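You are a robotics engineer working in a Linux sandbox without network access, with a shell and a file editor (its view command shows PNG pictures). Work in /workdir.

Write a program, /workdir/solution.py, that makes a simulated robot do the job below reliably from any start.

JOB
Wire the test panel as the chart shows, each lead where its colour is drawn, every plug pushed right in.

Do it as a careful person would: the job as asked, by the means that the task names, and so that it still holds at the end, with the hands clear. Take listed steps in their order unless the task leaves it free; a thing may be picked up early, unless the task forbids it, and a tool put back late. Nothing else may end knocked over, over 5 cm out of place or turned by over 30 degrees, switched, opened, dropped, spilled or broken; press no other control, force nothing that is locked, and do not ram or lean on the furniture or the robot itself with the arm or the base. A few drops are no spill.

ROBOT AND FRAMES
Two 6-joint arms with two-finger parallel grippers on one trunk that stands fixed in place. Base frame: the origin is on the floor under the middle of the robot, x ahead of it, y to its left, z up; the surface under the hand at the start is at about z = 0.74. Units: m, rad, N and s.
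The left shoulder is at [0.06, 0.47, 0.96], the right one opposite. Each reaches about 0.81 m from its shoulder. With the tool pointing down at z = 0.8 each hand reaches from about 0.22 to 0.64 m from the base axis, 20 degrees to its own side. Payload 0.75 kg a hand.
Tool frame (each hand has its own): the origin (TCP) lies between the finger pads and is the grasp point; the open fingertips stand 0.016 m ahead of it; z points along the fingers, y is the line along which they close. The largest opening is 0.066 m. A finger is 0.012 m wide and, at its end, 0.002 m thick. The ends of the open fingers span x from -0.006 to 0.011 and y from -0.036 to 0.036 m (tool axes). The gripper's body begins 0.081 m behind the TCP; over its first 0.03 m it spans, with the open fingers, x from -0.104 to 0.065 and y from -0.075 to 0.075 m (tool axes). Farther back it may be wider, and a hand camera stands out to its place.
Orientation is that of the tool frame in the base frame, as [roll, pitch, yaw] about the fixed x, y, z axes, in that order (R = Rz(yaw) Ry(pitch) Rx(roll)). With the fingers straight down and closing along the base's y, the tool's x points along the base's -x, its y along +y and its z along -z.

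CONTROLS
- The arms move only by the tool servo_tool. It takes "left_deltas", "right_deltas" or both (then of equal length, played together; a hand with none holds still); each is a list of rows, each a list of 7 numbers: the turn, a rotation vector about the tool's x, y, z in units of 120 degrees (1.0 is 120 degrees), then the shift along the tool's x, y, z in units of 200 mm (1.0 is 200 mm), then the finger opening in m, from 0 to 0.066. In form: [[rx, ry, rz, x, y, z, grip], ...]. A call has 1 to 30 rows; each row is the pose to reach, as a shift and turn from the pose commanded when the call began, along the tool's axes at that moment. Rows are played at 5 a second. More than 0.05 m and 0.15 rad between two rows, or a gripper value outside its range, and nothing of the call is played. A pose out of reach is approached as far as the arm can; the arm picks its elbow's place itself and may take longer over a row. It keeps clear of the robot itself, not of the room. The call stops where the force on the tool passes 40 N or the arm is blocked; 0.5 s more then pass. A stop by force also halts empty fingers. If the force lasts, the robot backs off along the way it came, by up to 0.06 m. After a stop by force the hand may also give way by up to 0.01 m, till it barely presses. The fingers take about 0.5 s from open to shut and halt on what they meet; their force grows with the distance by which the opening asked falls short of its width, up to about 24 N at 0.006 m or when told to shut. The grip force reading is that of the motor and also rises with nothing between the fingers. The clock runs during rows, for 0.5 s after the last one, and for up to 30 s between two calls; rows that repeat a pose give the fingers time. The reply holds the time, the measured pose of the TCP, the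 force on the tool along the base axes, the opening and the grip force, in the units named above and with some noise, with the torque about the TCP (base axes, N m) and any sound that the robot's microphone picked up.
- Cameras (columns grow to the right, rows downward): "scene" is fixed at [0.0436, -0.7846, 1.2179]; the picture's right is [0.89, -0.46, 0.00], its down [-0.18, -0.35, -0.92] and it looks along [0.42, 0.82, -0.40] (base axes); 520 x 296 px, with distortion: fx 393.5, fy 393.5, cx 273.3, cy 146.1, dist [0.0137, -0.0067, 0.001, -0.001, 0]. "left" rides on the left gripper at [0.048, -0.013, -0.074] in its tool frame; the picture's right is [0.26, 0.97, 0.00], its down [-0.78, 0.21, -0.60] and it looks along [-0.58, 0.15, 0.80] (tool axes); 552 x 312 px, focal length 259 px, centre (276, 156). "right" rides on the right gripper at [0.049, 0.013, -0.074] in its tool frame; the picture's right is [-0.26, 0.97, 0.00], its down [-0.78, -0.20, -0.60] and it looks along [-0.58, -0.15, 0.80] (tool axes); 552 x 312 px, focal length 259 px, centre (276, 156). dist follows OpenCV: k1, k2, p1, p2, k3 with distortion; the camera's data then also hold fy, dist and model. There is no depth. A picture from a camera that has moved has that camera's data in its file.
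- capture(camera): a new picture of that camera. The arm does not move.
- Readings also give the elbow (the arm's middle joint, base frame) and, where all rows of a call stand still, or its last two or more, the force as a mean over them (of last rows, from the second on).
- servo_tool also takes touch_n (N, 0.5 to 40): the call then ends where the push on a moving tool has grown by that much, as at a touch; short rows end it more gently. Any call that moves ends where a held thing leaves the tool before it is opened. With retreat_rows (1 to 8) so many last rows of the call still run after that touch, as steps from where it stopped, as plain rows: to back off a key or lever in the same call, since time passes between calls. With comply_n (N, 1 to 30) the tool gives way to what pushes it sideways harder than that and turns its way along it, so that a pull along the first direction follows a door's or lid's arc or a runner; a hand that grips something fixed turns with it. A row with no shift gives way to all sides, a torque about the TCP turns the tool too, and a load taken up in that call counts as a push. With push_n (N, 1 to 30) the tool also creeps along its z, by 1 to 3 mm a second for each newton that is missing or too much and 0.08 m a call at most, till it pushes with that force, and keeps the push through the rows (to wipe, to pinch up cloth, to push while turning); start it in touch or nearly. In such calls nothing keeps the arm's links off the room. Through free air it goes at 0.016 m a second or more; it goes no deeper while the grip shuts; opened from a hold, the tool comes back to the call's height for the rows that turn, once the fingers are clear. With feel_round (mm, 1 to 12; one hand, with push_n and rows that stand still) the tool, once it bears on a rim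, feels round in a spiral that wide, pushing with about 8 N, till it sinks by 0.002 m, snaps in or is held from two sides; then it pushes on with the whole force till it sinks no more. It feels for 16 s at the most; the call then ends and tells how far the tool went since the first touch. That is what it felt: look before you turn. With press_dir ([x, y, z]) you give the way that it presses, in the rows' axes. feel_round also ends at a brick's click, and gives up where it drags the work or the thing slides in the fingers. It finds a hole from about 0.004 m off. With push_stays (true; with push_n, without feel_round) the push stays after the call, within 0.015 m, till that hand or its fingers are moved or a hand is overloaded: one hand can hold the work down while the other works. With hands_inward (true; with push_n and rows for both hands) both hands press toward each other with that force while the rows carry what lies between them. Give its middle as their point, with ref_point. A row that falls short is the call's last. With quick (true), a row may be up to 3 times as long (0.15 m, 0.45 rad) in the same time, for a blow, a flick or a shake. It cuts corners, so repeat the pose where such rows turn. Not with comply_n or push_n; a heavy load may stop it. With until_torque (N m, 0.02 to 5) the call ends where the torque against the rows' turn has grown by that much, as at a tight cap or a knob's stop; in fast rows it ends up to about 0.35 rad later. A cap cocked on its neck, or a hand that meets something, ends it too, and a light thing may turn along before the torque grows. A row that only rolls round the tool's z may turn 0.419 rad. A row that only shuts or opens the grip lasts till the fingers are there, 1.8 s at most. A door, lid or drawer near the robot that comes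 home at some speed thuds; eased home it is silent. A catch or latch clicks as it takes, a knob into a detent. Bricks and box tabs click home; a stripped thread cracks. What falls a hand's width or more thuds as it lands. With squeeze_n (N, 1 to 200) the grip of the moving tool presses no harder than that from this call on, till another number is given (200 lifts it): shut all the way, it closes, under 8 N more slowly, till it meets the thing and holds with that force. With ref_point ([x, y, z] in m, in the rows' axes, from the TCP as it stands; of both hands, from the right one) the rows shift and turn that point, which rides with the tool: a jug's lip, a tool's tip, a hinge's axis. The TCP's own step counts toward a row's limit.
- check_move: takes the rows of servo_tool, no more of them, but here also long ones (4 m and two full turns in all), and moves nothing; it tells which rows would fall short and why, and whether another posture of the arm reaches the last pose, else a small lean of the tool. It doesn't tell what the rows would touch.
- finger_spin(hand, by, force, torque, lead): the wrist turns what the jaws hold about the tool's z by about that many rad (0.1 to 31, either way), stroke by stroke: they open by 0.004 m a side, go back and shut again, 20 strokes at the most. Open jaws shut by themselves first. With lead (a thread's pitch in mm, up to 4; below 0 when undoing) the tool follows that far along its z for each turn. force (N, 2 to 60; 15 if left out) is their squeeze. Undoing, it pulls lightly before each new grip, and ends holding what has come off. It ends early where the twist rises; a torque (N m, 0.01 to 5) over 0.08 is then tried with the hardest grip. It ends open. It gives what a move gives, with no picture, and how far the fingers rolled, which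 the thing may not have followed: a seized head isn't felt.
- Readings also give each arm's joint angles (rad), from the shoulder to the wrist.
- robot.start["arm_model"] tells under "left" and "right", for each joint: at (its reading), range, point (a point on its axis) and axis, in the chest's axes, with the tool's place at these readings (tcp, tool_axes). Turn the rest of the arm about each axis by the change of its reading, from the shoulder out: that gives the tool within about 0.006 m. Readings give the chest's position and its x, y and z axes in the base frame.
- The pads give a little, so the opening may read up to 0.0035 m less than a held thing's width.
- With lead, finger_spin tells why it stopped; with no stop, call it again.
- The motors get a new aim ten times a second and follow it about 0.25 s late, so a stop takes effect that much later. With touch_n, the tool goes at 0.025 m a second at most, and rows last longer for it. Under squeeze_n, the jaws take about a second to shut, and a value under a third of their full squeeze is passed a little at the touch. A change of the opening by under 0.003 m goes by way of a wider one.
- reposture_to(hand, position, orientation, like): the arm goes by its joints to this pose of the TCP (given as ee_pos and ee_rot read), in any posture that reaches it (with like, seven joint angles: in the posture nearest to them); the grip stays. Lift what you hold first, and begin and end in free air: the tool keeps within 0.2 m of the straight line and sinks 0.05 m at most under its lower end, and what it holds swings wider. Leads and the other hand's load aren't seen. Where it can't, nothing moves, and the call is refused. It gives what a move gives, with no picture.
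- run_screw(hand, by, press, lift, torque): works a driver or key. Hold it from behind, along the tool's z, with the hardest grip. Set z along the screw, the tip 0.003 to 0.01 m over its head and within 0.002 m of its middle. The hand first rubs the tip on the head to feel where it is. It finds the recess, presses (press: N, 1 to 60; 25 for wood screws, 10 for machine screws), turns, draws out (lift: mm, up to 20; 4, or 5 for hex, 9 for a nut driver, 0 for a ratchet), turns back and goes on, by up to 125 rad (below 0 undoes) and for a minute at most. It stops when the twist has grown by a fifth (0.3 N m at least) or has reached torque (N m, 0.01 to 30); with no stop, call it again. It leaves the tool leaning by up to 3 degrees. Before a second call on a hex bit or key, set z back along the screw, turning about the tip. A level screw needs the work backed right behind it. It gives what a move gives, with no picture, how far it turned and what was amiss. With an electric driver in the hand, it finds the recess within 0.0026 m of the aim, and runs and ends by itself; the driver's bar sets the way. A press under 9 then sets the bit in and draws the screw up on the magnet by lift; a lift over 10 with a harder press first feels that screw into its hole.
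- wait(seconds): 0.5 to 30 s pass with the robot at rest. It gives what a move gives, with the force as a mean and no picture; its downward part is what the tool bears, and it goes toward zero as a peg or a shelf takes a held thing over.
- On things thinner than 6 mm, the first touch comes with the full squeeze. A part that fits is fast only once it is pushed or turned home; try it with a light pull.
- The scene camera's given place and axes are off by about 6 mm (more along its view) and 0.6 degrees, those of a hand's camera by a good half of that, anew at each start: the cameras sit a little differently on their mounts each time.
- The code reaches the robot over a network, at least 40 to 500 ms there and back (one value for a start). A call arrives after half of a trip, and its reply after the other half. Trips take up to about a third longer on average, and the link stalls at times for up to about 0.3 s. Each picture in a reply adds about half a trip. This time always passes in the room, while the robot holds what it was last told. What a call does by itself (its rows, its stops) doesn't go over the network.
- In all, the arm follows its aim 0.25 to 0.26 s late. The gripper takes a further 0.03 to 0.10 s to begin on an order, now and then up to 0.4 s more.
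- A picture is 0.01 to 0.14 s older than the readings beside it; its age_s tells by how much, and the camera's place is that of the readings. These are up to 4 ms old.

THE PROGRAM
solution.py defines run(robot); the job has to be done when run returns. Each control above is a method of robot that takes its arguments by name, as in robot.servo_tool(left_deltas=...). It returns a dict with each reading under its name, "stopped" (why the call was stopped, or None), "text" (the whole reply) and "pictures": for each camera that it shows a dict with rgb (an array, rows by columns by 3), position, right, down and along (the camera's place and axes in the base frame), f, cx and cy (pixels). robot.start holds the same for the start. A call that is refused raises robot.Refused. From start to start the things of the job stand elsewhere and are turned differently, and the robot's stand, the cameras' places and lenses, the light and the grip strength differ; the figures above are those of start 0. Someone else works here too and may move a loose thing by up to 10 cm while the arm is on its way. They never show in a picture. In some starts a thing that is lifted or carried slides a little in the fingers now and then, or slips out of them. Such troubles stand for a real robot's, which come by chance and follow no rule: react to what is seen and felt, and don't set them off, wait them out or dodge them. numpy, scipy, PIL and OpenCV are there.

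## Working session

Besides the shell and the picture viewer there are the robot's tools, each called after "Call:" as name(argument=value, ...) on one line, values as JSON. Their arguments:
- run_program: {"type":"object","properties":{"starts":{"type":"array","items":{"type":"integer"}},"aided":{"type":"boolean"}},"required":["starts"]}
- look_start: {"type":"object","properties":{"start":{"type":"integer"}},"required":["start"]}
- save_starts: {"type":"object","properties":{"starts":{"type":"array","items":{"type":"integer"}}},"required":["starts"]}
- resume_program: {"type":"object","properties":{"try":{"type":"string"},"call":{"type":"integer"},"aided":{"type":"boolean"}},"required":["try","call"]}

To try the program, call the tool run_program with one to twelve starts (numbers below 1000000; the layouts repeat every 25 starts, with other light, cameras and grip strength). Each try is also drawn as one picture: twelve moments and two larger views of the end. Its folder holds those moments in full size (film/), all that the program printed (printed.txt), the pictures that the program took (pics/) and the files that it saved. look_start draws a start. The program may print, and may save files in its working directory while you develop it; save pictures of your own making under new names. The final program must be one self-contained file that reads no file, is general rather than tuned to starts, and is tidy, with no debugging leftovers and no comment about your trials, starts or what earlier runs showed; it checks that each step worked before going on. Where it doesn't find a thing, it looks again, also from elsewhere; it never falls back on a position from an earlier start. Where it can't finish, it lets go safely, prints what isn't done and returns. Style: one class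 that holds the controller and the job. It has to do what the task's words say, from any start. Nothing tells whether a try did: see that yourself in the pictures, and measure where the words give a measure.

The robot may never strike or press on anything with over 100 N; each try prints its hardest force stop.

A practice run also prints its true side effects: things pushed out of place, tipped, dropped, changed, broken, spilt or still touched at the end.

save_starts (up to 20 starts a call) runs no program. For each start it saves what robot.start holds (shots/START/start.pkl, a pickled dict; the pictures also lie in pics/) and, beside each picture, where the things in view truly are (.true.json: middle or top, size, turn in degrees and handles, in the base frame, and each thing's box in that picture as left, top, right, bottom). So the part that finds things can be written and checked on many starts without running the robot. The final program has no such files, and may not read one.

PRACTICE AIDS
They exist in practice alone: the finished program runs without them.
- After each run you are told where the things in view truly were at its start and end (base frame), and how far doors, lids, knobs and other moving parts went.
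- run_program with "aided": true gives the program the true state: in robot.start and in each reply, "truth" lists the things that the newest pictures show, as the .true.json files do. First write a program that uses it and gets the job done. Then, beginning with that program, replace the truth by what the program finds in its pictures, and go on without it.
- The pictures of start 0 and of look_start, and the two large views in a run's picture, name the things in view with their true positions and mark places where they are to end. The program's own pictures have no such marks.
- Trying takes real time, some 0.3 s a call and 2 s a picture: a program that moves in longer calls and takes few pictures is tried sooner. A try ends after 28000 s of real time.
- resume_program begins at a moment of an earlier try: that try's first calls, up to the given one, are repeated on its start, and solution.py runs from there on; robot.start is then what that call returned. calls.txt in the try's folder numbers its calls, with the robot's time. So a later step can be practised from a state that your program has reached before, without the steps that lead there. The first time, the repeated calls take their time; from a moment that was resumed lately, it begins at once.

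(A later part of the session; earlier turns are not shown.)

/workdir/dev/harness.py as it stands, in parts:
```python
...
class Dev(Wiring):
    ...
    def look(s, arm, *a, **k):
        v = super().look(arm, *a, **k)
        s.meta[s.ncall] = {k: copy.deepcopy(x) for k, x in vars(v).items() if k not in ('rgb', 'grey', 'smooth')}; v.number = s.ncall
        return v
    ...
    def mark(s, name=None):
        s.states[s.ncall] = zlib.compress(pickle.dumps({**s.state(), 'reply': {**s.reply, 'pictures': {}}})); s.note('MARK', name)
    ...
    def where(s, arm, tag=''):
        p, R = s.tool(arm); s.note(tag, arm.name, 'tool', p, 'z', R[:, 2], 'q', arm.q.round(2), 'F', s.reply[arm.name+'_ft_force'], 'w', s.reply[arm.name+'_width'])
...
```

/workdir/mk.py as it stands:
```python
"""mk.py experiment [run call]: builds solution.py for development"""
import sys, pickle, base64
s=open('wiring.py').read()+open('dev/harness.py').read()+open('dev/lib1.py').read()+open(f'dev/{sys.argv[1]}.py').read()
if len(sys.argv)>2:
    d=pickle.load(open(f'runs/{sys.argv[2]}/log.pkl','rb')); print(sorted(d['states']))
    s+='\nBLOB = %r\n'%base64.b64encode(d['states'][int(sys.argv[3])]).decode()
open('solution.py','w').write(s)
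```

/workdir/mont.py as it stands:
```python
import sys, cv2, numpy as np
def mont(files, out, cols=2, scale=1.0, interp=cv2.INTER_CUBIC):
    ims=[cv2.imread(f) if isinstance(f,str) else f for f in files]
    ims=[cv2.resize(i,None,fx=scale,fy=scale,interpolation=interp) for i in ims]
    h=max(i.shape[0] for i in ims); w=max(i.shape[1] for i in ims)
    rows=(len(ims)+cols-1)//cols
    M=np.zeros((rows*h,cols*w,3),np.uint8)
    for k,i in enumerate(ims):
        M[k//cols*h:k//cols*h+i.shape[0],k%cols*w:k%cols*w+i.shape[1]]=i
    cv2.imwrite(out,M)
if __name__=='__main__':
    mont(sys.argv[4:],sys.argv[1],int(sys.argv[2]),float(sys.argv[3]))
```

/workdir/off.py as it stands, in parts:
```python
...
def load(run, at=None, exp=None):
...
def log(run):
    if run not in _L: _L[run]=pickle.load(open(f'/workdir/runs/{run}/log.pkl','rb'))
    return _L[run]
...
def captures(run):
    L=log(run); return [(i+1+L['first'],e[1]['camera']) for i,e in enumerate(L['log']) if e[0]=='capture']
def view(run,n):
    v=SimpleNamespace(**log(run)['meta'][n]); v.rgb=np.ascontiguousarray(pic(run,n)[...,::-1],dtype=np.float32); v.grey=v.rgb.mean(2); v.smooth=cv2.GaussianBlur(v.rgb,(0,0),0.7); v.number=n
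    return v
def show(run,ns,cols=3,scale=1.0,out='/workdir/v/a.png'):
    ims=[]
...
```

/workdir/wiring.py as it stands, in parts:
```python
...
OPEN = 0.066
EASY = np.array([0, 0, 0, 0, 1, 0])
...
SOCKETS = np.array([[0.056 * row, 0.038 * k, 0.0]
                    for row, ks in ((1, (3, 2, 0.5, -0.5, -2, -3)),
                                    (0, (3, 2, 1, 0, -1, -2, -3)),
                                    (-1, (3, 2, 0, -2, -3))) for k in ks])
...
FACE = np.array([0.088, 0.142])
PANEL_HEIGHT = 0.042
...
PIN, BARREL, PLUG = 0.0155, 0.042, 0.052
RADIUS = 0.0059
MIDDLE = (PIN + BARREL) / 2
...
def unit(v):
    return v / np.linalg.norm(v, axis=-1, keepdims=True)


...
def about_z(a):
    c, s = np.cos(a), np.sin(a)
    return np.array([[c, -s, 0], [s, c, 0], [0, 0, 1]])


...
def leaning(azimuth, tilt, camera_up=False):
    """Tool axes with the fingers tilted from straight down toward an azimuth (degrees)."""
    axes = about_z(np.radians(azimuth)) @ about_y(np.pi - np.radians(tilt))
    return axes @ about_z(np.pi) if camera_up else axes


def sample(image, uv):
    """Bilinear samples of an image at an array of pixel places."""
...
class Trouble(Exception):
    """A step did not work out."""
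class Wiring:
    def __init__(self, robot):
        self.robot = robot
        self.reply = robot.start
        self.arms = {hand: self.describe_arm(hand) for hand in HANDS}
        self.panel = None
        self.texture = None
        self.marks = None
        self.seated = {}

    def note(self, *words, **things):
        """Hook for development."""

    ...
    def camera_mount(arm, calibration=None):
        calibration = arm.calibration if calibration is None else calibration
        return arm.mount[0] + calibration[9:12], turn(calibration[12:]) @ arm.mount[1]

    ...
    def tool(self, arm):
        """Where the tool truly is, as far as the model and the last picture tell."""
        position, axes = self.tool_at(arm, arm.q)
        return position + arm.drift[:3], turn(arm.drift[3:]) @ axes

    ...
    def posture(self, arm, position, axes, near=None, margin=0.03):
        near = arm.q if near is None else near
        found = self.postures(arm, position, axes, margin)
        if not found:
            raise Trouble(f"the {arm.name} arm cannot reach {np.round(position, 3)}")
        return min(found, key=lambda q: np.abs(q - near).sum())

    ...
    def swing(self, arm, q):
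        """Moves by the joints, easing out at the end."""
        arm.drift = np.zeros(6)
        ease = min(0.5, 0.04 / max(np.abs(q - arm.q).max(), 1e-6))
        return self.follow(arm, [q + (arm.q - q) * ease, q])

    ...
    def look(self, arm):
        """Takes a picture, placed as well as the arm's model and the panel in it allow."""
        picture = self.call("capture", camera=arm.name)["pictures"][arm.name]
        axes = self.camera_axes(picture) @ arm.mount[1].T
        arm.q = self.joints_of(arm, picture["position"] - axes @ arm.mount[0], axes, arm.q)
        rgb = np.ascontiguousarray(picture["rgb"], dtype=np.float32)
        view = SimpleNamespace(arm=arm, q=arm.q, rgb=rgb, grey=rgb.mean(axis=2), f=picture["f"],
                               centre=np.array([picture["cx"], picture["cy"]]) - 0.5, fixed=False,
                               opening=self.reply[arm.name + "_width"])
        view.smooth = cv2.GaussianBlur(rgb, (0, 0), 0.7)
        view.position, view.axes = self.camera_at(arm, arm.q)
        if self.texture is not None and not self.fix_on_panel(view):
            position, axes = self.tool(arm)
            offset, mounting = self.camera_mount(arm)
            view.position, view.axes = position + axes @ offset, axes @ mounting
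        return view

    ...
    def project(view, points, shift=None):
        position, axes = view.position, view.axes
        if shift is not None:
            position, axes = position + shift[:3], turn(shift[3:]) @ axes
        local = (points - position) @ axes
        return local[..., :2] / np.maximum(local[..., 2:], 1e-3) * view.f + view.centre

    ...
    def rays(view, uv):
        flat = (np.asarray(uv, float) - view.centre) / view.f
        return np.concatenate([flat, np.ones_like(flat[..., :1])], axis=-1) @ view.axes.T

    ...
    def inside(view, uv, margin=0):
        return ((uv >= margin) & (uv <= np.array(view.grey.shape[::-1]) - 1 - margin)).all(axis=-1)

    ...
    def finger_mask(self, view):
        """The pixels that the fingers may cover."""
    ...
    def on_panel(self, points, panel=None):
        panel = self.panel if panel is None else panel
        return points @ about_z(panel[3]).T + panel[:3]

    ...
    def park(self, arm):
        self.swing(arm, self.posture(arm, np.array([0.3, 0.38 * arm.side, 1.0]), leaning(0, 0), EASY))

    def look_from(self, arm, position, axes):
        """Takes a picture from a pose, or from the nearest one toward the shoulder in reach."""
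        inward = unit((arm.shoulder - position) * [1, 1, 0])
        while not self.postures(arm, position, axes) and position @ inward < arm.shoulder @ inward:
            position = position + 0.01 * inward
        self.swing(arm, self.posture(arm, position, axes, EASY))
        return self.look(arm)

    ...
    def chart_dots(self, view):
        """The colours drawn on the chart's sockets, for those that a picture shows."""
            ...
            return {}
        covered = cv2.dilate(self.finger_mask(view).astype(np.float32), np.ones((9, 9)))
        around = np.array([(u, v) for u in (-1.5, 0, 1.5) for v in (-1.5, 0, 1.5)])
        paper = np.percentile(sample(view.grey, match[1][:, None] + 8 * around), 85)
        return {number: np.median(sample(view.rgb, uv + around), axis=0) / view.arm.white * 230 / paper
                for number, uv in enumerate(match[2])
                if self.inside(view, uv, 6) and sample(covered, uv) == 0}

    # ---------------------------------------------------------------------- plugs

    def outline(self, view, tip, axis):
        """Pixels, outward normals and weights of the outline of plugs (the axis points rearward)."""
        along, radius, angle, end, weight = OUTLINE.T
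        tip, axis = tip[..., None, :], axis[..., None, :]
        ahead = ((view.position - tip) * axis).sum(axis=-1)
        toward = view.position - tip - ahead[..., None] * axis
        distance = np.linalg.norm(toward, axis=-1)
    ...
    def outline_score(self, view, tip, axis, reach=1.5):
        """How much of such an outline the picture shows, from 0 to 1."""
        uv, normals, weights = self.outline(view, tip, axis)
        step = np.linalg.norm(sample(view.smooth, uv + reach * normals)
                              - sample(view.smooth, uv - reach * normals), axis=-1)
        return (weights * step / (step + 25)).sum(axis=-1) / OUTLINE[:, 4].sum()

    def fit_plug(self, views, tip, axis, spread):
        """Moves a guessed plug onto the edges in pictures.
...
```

```bash
cd /workdir && python - <<'E'
s=open('wiring.py').read()
a=s.index("    # ---------------------------------------------------------------------- plugs")
new='''    def read_chart(self):
        """Reads from the chart which two sockets each colour joins."""
        seen = {}
        for hand, azimuth, tilt, offset in (
                ("left", 0, 25, (-0.04, 0.05, 0.18)), ("left", -20, 40, (-0.06, 0.06, 0.17)),
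                ("left", -20, 30, (-0.04, 0.12, 0.19)), ("left", -10, 35, (-0.08, 0.0, 0.2)),
                ("right", 20, 40, (-0.06, -0.06, 0.17)), ("right", 0, 25, (-0.04, -0.05, 0.18))):
            arm = self.take_turn(hand)
            view = self.look_from(arm, self.on_panel(np.array(offset)), leaning(azimuth, tilt))
            for number, colour in self.chart_dots(view).items():
                seen.setdefault(number, []).append(colour)
            if len(seen) < len(SOCKETS):
                continue
            colours = {number: np.median(seen[number], axis=0) for number in seen}
            gaps = sorted((np.linalg.norm(colours[a] - colours[b]), a, b)
                          for a in colours for b in colours if a < b)
            self.leads = []
            for gap, a, b in gaps:
                if gap < 40 and a in colours and b in colours:
                    colour = (colours.pop(a) + colours.pop(b)) / 2
                    self.leads.append(SimpleNamespace(sockets=(a, b), colour=colour.astype(np.float32)))
            if not colours:
                return
        raise Trouble("the chart could not be read")

    def take_turn(self, hand):
        """Moves the other arm out of this one's way."""
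        for arm in self.arms.values():
            if arm.name != hand and arm.side * self.tool(arm)[0][1] < 0.35:
                self.park(arm)
        return self.arms[hand]

'''
s=s[:a]+new+s[a:]
s+='''
    def likeness(self, view, lead):
        """For each pixel, how much it looks like a lead's colour in some light or shade."""
        pixels = view.smooth / view.arm.white
        misfit = {}
        for other in self.leads:
            colour = other.colour
            shade = np.clip(pixels @ colour / (colour @ colour), 0.4 if colour.min() > 150 else 0.15, 1.25)
            gap = pixels - shade[..., None] * colour
            gap -= np.clip(gap.mean(axis=2, keepdims=True), 0, 12)
            misfit[other.sockets] = np.sqrt(np.einsum("ijk,ijk->ij", gap, gap)) / (pixels.max(axis=2) + 40)
        own = misfit.pop(lead.sockets)
        rival = np.min(list(misfit.values()), axis=0)
        return (np.exp(-(own / 0.13) ** 2) / (1 + np.exp(np.clip((own - rival) / 0.02 - 2, -9, 9)))).astype(np.float32)

    def hidden(self, view, points):
        """Which points a picture cannot show, being outside it or behind a finger or the panel."""
        uv = self.project(view, points)
        frame = about_z(self.panel[3])
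        eye, local = (view.position - self.panel[:3]) @ frame, (points - self.panel[:3]) @ frame
        share = np.clip(local[..., 2:] / (local[..., 2:] - eye[2] - 1e-9), 0, 1)
        crossing = np.abs(local + share * (eye - local))[..., :2]
        return (~self.inside(view, uv, 2) | (sample(view.fingers, uv) > 0)
                | ((local[..., 2] < 0) & (crossing < FACE).all(axis=-1)))

    @staticmethod
    def find_bars(view, like):
        """Short bars of a colour: strength, pixel, angle and width of each, the strongest first."""
        bars = []
        for width in (9, 12, 16, 21, 28):
            small, tone = (cv2.resize(image, None, fx=8 / width, fy=8 / width, interpolation=cv2.INTER_AREA)
                           for image in (view.smooth, like))
            tone = cv2.blur(tone, (5, 5))
            rows, columns = np.nonzero(tone > 0.35)
            if not len(rows):
                continue
            small = cv2.GaussianBlur(small, (0, 0), 0.8)
            spots = np.c_[columns, rows].astype(np.float32)
            angles = np.arange(12) * np.pi / 12
            strength = []
            for angle in angles:
                along, across = np.array([[np.cos(angle), np.sin(angle)], [-np.sin(angle), np.cos(angle)]])
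                offsets = np.array([-3.5, 0, 3.5])[:, None, None] * along + np.array([-6, -2, 2, 6])[:, None] * across
                c = sample(small, spots[:, None, None] + offsets)
                gaps = c[:, :, [0, 0, 3, 3]] - c[:, :, [1, 2, 1, 2]]
                edge = np.sqrt(np.einsum("ijkl,ijkl->ijk", gaps, gaps).min(axis=2))
                strength.append((edge / (edge + 30)).mean(axis=1))
            merit = np.zeros(tone.shape, np.float32)
            merit[rows, columns] = np.max(strength, axis=0) * tone[rows, columns]
            peaks = ((merit == cv2.dilate(merit, np.ones((7, 7)))) & (merit > 0.12))[rows, columns]
            bars += [(merit[rows[k], columns[k]], (spots[k] + 0.5) * width / 8 - 0.5,
                      angles[np.argmax([row[k] for row in strength])], width) for k in np.nonzero(peaks)[0]]
        return sorted(bars, key=lambda bar: -bar[0])

    def plug_merit(self, views, likes, middle, axis):
        """How well pictures bear out plugs of a colour, one number for each picture."""
        merits = []
        for view, like in zip(views, likes):
            aside = unit(np.cross(axis, view.position - middle))
            spots = np.array([(s, side) for s in (-0.009, 0, 0.009) for side in (-0.003, 0.003)]
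                             + [(s - MIDDLE, 0) for s in (0.046, 0.05, 0.055, 0.004, 0.008, 0.011)])
            points = middle[:, None] + spots[:, :1] * axis[:, None] + spots[:, 1:] * aside[:, None]
            tone = sample(like, self.project(view, points))
            merit = tone[:, :6].mean(axis=1) * (self.outline_score(view, middle - MIDDLE * axis, axis)
                                                + 0.2 * (tone[:, 6:9] - tone[:, 9:]).mean(axis=1))
            merits.append(np.where(self.hidden(view, points[:, :6]).mean(axis=1) > 0.4, 0.15, merit))
        return np.array(merits)

    def find_plugs(self, views, lead):
        """Finds the loose plugs of a lead in pictures taken from different places."""
        likes = [self.likeness(view, lead) * (view.fingers == 0) for view in views]
        floor = self.panel[2] - PANEL_HEIGHT
        taken = self.on_panel(SOCKETS[list(self.seated)] + [0, 0, MIDDLE - PIN])
        guesses = []
        for view, like in zip(views, likes):
            count = 0
            for _, uv, angle, width in self.find_bars(view, like):
                ray = self.rays(view, uv)
                middles = view.position + ray * (2 * RADIUS * view.f / width * np.arange(0.7, 1.5, 0.015))[:, None]
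                local = (middles - self.panel[:3]) @ about_z(self.panel[3])
                low = np.where((np.abs(local[:, :2]) < FACE).all(axis=1), self.panel[2], floor - 0.012)
                keep = (middles[:, 2] > low) & (local[:, 2] < 0.08) & (local[:, 0] < 0.2)
                keep &= (np.linalg.norm(middles[:, None] - taken, axis=2) > 0.009).all(axis=1)
                middles = middles[keep]
                if not len(middles):
                    continue
                tones = sum(np.where(self.hidden(v, middles), 0.4, sample(tone, self.project(v, middles)))
                            for v, tone in zip(views, likes)) - 20 * np.abs(middles[:, 2] - floor - RADIUS) / 100
                middles = middles[np.argsort(-tones)[:12]]
                along = self.rays(view, uv + [np.cos(angle), np.sin(angle)]) - ray
                along = unit(along - unit(ray) * (along @ unit(ray)))
                swings = np.radians(np.r_[-60:61:20, 120:241:20])[:, None]
                axes = np.cos(swings) * along + np.sin(swings) * unit(ray)
                axes = axes[axes[:, 2] > -0.5]
                middles, axes = np.repeat(middles, len(axes), axis=0), np.tile(axes, (len(middles), 1))
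                merits = self.plug_merit(views, likes, middles, axes).mean(axis=0)
                guesses.append((merits.max(), middles[merits.argmax()], axes[merits.argmax()]))
                count += 1
                if count == 12:
                    break
        plugs = []
        for _, middle, axis in sorted(guesses, key=lambda guess: -guess[0])[:8]:
            trials = [self.refine_plug(views, likes, middle, way * axis, 0.004, 0.2) for way in (1, -1)]
            plugs.append(max(trials, key=lambda plug: plug.merit))
        found = []
        for plug in sorted(plugs, key=lambda plug: -plug.merit):
            if (np.linalg.norm(plug.middle - taken, axis=1) > 0.009).all() \\
                    and all(np.linalg.norm(plug.middle - other.middle) > 0.011 for other in found):
                found.append(plug)
        return found

    def refine_plug(self, views, likes, middle, axis, shift, swing):
        """Searches round a guessed plug, then fits it to the edges."""
        random = np.random.default_rng(0)
        for scale in (1, 0.5):
            middles = middle + scale * shift * random.normal(size=(120, 3)) * (np.arange(120) > 0)[:, None] / 2
            axes = unit(axis + scale * swing * random.normal(size=(120, 3)) * (np.arange(120) > 0)[:, None] / 2)
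            best = self.plug_merit(views, likes, middles, axes).mean(axis=0).argmax()
            middle, axis = middles[best], axes[best]
        showing = [view for view in views if not self.hidden(view, middle)] or views
        plug = self.fit_plug(showing, middle - MIDDLE * axis, axis, np.diag([shift] * 3 + [swing] * 3) ** 2)
        plug.merits = self.plug_merit(views, likes, plug.middle[None], plug.axis[None])[:, 0]
        plug.merit = plug.merits.mean()
        return plug
'''
s=s.replace("        view.smooth = cv2.GaussianBlur(rgb, (0, 0), 0.7)\n","        view.smooth = cv2.GaussianBlur(rgb, (0, 0), 0.7)\n        view.fingers = self.finger_mask(view).astype(np.float32)\n")
s=s.replace("        self.seated = {}\n","        self.leads = []\n        self.seated = {}\n")
open('wiring.py','w').write(s)
s=open('dev/harness.py').read()
s=s.replace("if k not in ('rgb', 'grey', 'smooth')}","if k not in ('rgb', 'grey', 'smooth', 'fingers')}")
open('dev/harness.py','w').write(s)
s=open('off.py').read()
s=s.replace("def view(run,n):","def view(run,n,d=None):").replace("v.number=n\n","v.number=n\n    if d: v.fingers=d.finger_mask(v).astype(np.float32)\n")
open('off.py','w').write(s)
E
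cat > dev/e9.py <<'E'
def experiment(d):
    L, Rt = d.arms['left'], d.arms['right']
    for a in (L, Rt): a.white = np.ones(3, np.float32); a.held = None
    d.seated[5] = 1; Rt.grip = OPEN
    d.read_chart(); d.note([(l.sockets, l.colour.round().tolist()) for l in d.leads])
    lead = [l for l in d.leads if 5 in l.sockets][0]
    arm = d.take_turn('right')
    vs = [d.look_from(arm, d.on_panel(np.array(o)), leaning(az, t)) for o, az, t in (((-0.17, -0.06, 0.11), 0, 0), ((-0.13, -0.14, 0.12), 45, 0))]
    t = time.time(); ps = d.find_plugs(vs, lead)
    for p in ps: d.note(p.middle, p.axis, p.merits, p.support, time.time()-t)
    d.plug = ps[0]; d.lead = lead; d.mark('found')
E
python mk.py e9 015_start0 83
```

```text
[72, 83]
```

Call:
resume_program(try="runs/015_start0", call=32)

```text
start 0: the program crashed; ended at 57 s after 2 calls; force stops 0; side effects: none; picture: runs/016_start0/film.png
truly, at the start (base frame, m): red test lead middle [0.37, -0.336, 0.754]; red test plug middle [0.35, -0.24, 0.757], turned -97.0 degrees; red test plug middle [0.39, -0.24, 0.757], turned -86.0 degrees; orange test lead middle [0.45, 0.276, 0.754]; orange test plug middle [0.43, 0.18, 0.757], turned -96.0 degrees; orange test plug middle [0.47, 0.18, 0.757], turned -84.0 degrees; yellow test lead middle [0.292, -0.066, 0.754]; yellow test plug middle [0.272, 0.03, 0.757], turned -72.0 degrees; yellow test plug middle [0.312, 0.03, 0.757], turned -106.0 degrees; black test lead middle [0.53, -0.336, 0.754]; black test plug middle [0.51, -0.24, 0.757], turned -106.0 degrees; black test plug middle [0.55, -0.24, 0.757], turned -57.0 degrees; pink test lead middle [0.29, 0.276, 0.754]; pink test plug middle [0.27, 0.18, 0.757], turned -116.0 degrees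; pink test plug middle [0.31, 0.18, 0.757], turned -57.0 degrees; blue test lead middle [0.53, 0.276, 0.754]
truly, at the end (base frame, m): red test lead middle [0.37, -0.336, 0.754]; red test plug middle [0.35, -0.24, 0.757], turned -97.0 degrees; red test plug middle [0.39, -0.24, 0.757], turned -86.0 degrees; orange test lead middle [0.45, 0.276, 0.754]; orange test plug middle [0.43, 0.18, 0.757], turned -96.0 degrees; yellow test lead middle [0.292, -0.066, 0.754]; yellow test plug middle [0.272, 0.03, 0.757], turned -72.0 degrees; yellow test plug middle [0.312, 0.03, 0.757], turned -106.0 degrees; black test lead middle [0.53, -0.336, 0.754]; black test plug middle [0.51, -0.24, 0.757], turned -106.0 degrees; black test plug middle [0.55, -0.24, 0.757], turned -57.0 degrees; pink test lead middle [0.29, 0.276, 0.754]; pink test plug middle [0.31, 0.18, 0.757], turned -57.0 degrees; blue test lead middle [0.53, 0.276, 0.754]; green test lead middle [0.29, -0.336, 0.754]; green test plug middle [0.27, -0.24, 0.757], turned -106.0 degrees
  85    55     4 REFUSED servo_tool row 1 steps farther than a row can; nothing moved
Traceback (most recent call last):
  File "solution.py", line 1021, in run
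    experiment(d)
    ~~~~~~~~~~^^^
  File "solution.py", line 1070, in experiment
    d.read_chart(); d.note([(l.sockets, l.colour.round().tolist()) for l in d.leads])
    ~~~~~~~~~~~~^^
  File "solution.py", line 714, in read_chart
    view = self.look_from(arm, self.on_panel(np.array(offset)), leaning(azimuth, tilt))
  File "solution.py", line 629, in look_from
    self.swing(arm, self.posture(arm, position, axes, EASY))
    ~~~~~~~~~~^^^^^^^^^^^^^^^^^^^^^^^^^^^^^^^^^^^^^^^^^^^^^^
  File "solution.py", line 288, in swing
    return self.follow(arm, [q + (arm.q - q) * ease, q])
           ~~~~~~~~~~~^^^^^^^^^^^^^^^^^^^^^^^^^^^^^^^^^^
  File "solution.py", line 263, in follow
    if not self.play(arm, poses[first:first + 24], **options):
           ~~~~~~~~~^^^^^^^^^^^^^^^^^^^^^^^^^^^^^^^^^^^^^^^^^
  File "solution.py", line 234, in play
    reply = self.call("servo_tool", **{arm.name + "_deltas": rows}, **options)
  File "solution.py", line 992, in call
    r = super().call(name, **a)
  File "solution.py", line 216, in call
    reply = getattr(self.robot, name)(**arguments)
Refused: row 1 steps farther than a row can; nothing moved
```

Call:
resume_program(try="runs/015_start0", call=83)

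```text
start 0: the program ran to its end; ended at 122 s after 10 calls; force stops 0; side effects: none; picture: runs/017_start0/film.png
truly, at the start (base frame, m): red test lead middle [0.37, -0.336, 0.754]; red test plug middle [0.35, -0.24, 0.757], turned -97.0 degrees; red test plug middle [0.39, -0.24, 0.757], turned -86.0 degrees; orange test lead middle [0.45, 0.276, 0.754]; orange test plug middle [0.43, 0.18, 0.757], turned -96.0 degrees; orange test plug middle [0.47, 0.18, 0.757], turned -84.0 degrees; yellow test lead middle [0.292, -0.066, 0.754]; yellow test plug middle [0.272, 0.03, 0.757], turned -72.0 degrees; yellow test plug middle [0.312, 0.03, 0.757], turned -106.0 degrees; black test lead middle [0.53, -0.336, 0.754]; black test plug middle [0.51, -0.24, 0.757], turned -106.0 degrees; black test plug middle [0.55, -0.24, 0.757], turned -57.0 degrees; pink test lead middle [0.29, 0.276, 0.754]; pink test plug middle [0.27, 0.18, 0.757], turned -116.0 degrees; pink test plug middle [0.31, 0.18, 0.757], turned -57.0 degrees; blue test lead middle [0.53, 0.276, 0.754]
truly, at the end (base frame, m): red test lead middle [0.37, -0.336, 0.754]; red test plug middle [0.35, -0.24, 0.757], turned -97.0 degrees; red test plug middle [0.39, -0.24, 0.757], turned -86.0 degrees; orange test plug middle [0.47, 0.18, 0.757], turned -84.0 degrees; yellow test lead middle [0.445, -0.169, 0.808]; yellow test plug middle [0.337, -0.095, 0.772], turned -162.0 degrees; yellow test plug middle [0.495, -0.144, 0.805], turned -157.0 degrees; black test lead middle [0.53, -0.336, 0.754]; black test plug middle [0.51, -0.24, 0.757], turned -106.0 degrees; black test plug middle [0.55, -0.24, 0.757], turned -57.0 degrees; pink test lead middle [0.29, 0.276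, 0.754]; pink test plug middle [0.27, 0.18, 0.757], turned -116.0 degrees; pink test plug middle [0.31, 0.18, 0.757], turned -57.0 degrees; blue test lead middle [0.53, 0.276, 0.754]; blue test plug middle [0.51, 0.18, 0.757], turned -116.0 degrees; blue test plug middle [0.55, 0.18, 0.757], turned -58.0 degrees
  86   110     4 fix left 18 18 [-0.7277 -0.0271 -0.5261] [-0.1264 -0.0943 0.0523] 0.1963
  88   113     7 fix left 9 9 [0.0192 0.1846 -0.2805] [-0.1275 0.0815 0.0169] 0.05774
  88   113     7 [((0, 6), [55.0, 55.0, 56.0]), ((3, 4), [244.0, 139.0, 53.0]), ((1, 2), [211.0, 67.0, 63.0]), ((10, 13), [62.0, 159.0, 83.0]), ((9, 15), [127.0, 78.0, 177.0]), ((5, 12), [238.0, 210.0, 60.0]), ((11, 14), [250.0, 246.0, 242.0]), ((8, 17), [61.0, 104.0, 199.0]), ((7, 16), [243.0, 152.0, 192.0])]
  91   119    12 fix right 31 31 [1.01 -0.4683 -0.0887] [0.1209 0.1612 -0.0326] 0.1303
  93   122    15 fix right 52 52 [0.3593 0.6143 0.3109] [-0.1191 0.1384 -0.0076] 0.1187
  93   122    16 [0.3429 -0.0951 0.7748] [0.569 -0.5053 0.6488] [0.9283 0.8434] [0.684 0.4095] 1.493
  93   122    16 MARK found
```

```bash
cd /workdir && python -c "
from off import *
L=log('014_start0')
for i,(n,a,r) in enumerate(L['log']):
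    if n!='capture' and i<12: print(i+1+L['first'], r['right_ee_pos'], r['right_ft_force'], r['right_torque'])
L=log('015_start0')
for i,(n,a,r) in enumerate(L['log']):
    if n!='capture' and i<22: print(i+1+L['first'], r['right_ee_pos'], r['right_ft_force'], r['right_torque'])
"; cat > dev/e10.py <<'E'
def experiment(d):
    L, Rt = d.arms['left'], d.arms['right']
    Rt.grip = 0.012
    d.swing(Rt, d.posture(Rt, np.array([0.42, -0.1, 0.93]), leaning(0, 45), EASY)); d.look(Rt)
    d.look_from(L, np.array([0.36, 0.06, 0.98]), leaning(-90, 57)); d.look(L)
    d.swing(Rt, d.posture(Rt, np.array([0.36, -0.1, 0.92]), leaning(90, 0), EASY)); d.look(Rt); d.look(L)
    d.swing(Rt, d.posture(Rt, np.array([0.36, -0.1, 0.92]), leaning(0, 0), EASY)); d.look(Rt); d.look(L)
E
python mk.py e10 017_start0 93
```

```text
26 [0.3015, -0.0051, 0.9101] [-4.6, -6.6, 0.7] [-0.21, 0.07, 0.11]
28 [0.3127, 0.0158, 0.8528] [1.5, 1.7, 3.0] [-0.01, 0.11, 0.18]
29 [0.3138, 0.0177, 0.8044] [-3.5, -5.5, 4.2] [0.09, 0.13, 0.2]
31 [0.3126, 0.0199, 0.78] [-4.2, -5.2, 3.1] [-0.12, -0.14, -0.19]
33 [0.3143, 0.024, 0.7673] [-6.9, -8.0, 9.8] [-0.11, -0.45, -0.45]
34 [0.3159, 0.0247, 0.7674] [-4.0, -4.6, 7.5] [-0.12, 0.01, -0.08]
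35 [0.3147, 0.0233, 0.7958] [3.1, 5.9, -5.4] [-0.1, -0.13, -0.18]
37 [0.3142, -0.0285, 0.9167] [4.6, 7.0, -3.5] [0.03, -0.15, -0.22]
52 [0.4984, -0.1551, 0.8267] [0.2, 1.0, 2.1] [-0.15, -0.06, -0.21]
54 [0.4987, -0.155, 0.8255] [-0.3, 0.1, 4.2] [-0.15, -0.05, -0.21]
56 [0.5001, -0.1558, 0.8244] [-2.6, -2.5, 6.5] [-0.08, -0.11, -0.05]
58 [0.5007, -0.156, 0.8215] [0.2, -1.5, 5.1] [0.02, -0.16, -0.11]
60 [0.501, -0.1558, 0.8184] [-0.5, 0.5, 5.0] [-0.04, -0.16, -0.19]
62 [0.5013, -0.1556, 0.816] [-1.8, -1.7, 7.3] [-0.08, 0.04, -0.09]
64 [0.5013, -0.1555, 0.8144] [-7.3, -6.0, 11.8] [-0.07, 0.04, -0.09]
66 [0.5016, -0.1553, 0.8118] [-4.4, -3.8, 10.0] [-0.03, 0.02, -0.05]
68 [0.5025, -0.155, 0.812] [-10.5, -8.0, 16.7] [-0.04, 0.27, 0.04]
70 [0.5029, -0.1548, 0.812] [-11.8, -9.3, 19.9] [-0.07, 0.33, 0.1]
73 [0.5018, -0.1551, 0.812] [6.6, 4.9, 1.1] [-0.06, -0.4, -0.15]
[93]
```

Call:
resume_program(try="runs/017_start0", call=93)

```text
start 0: the program ran to its end; ended at 141 s after 11 calls; force stops 0; side effects: none; picture: runs/018_start0/film.png
truly, at the start (base frame, m): red test lead middle [0.37, -0.336, 0.754]; red test plug middle [0.35, -0.24, 0.757], turned -97.0 degrees; red test plug middle [0.39, -0.24, 0.757], turned -86.0 degrees; orange test lead middle [0.45, 0.276, 0.754]; orange test plug middle [0.43, 0.18, 0.757], turned -96.0 degrees; orange test plug middle [0.47, 0.18, 0.757], turned -84.0 degrees; yellow test lead middle [0.292, -0.066, 0.754]; yellow test plug middle [0.272, 0.03, 0.757], turned -72.0 degrees; yellow test plug middle [0.312, 0.03, 0.757], turned -106.0 degrees; black test lead middle [0.53, -0.336, 0.754]; black test plug middle [0.51, -0.24, 0.757], turned -106.0 degrees; black test plug middle [0.55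, -0.24, 0.757], turned -57.0 degrees; pink test lead middle [0.29, 0.276, 0.754]; pink test plug middle [0.27, 0.18, 0.757], turned -116.0 degrees; pink test plug middle [0.31, 0.18, 0.757], turned -57.0 degrees; blue test lead middle [0.53, 0.276, 0.754]
truly, at the end (base frame, m): red test lead middle [0.37, -0.336, 0.754]; red test plug middle [0.35, -0.24, 0.757], turned -97.0 degrees; red test plug middle [0.39, -0.24, 0.757], turned -86.0 degrees; orange test lead middle [0.45, 0.276, 0.754]; yellow test lead middle [0.445, -0.169, 0.808]; yellow test plug middle [0.337, -0.095, 0.772], turned -162.0 degrees; yellow test plug middle [0.495, -0.144, 0.805], turned -157.0 degrees; black test lead middle [0.53, -0.336, 0.754]; black test plug middle [0.51, -0.24, 0.757], turned -106.0 degrees; black test plug middle [0.55, -0.24, 0.757], turned -57.0 degrees; pink test lead middle [0.29, 0.276, 0.754]; pink test plug middle [0.27, 0.18, 0.757], turned -116.0 degrees; pink test plug middle [0.31, 0.18, 0.757], turned -57.0 degrees; green test lead middle [0.29, -0.336, 0.754]; green test plug middle [0.27, -0.24, 0.757], turned -106.0 degrees; green test plug middle [0.31, -0.24, 0.757], turned -58.0 degrees
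 100   135    12 fix right 20 20 [-0.028 0.7031 -0.4224] [-0.2115 -0.0086 -0.0357] 0.08157
 103   139    16 fix right 15 15 [0.3252 0.271 0.8315] [-0.1164 0.0663 -0.0836] 0.1168
```

```bash
cd /workdir && cat > dev/t4.py <<'E'
import sys,time; sys.path.insert(0,'/workdir')
from off import *
run='018_start0'; d,G=load(run); print(captures(run))
ims=[]
for r,l in ((95,98),(100,101),(103,104)):
    vr,vl=view(run,r),view(run,l); arm=vr.arm
    off,mt=d.camera_mount(arm); A=vr.axes@mt.T; t=vr.position-A@off
    im=cv2.resize((255*(vl.rgb[...,::-1]/255)**0.55).astype(np.uint8),None,fx=2.5,fy=2.5,interpolation=cv2.INTER_CUBIC)
    P=lambda p:tuple(np.round((d.project(vl,t+A@np.array(p))+0.5)*2.5).astype(int).tolist())
    ax=(0 if r!=100 else 1)
    for z in np.arange(0.02,-0.18,-0.02):
        for x in np.arange(-0.1,0.101,0.02):
            p=[x,0,z] if ax==0 else [0,x,z]
            cv2.circle(im,P(p),2,(0,0,255) if abs(x)<1e-6 or abs(z)<1e-6 else (0,255,0),-1)
    c=P([0,0,-0.07]); x0=min(max(c[0]-380,0),im.shape[1]-760); ims.append(im[:,x0:x0+760])
mont(ims,'v/a.png',3,0.75)
E
python dev/t4.py
```

```text
[(95, 'right'), (97, 'left'), (98, 'left'), (100, 'right'), (101, 'left'), (103, 'right'), (104, 'left')]
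```

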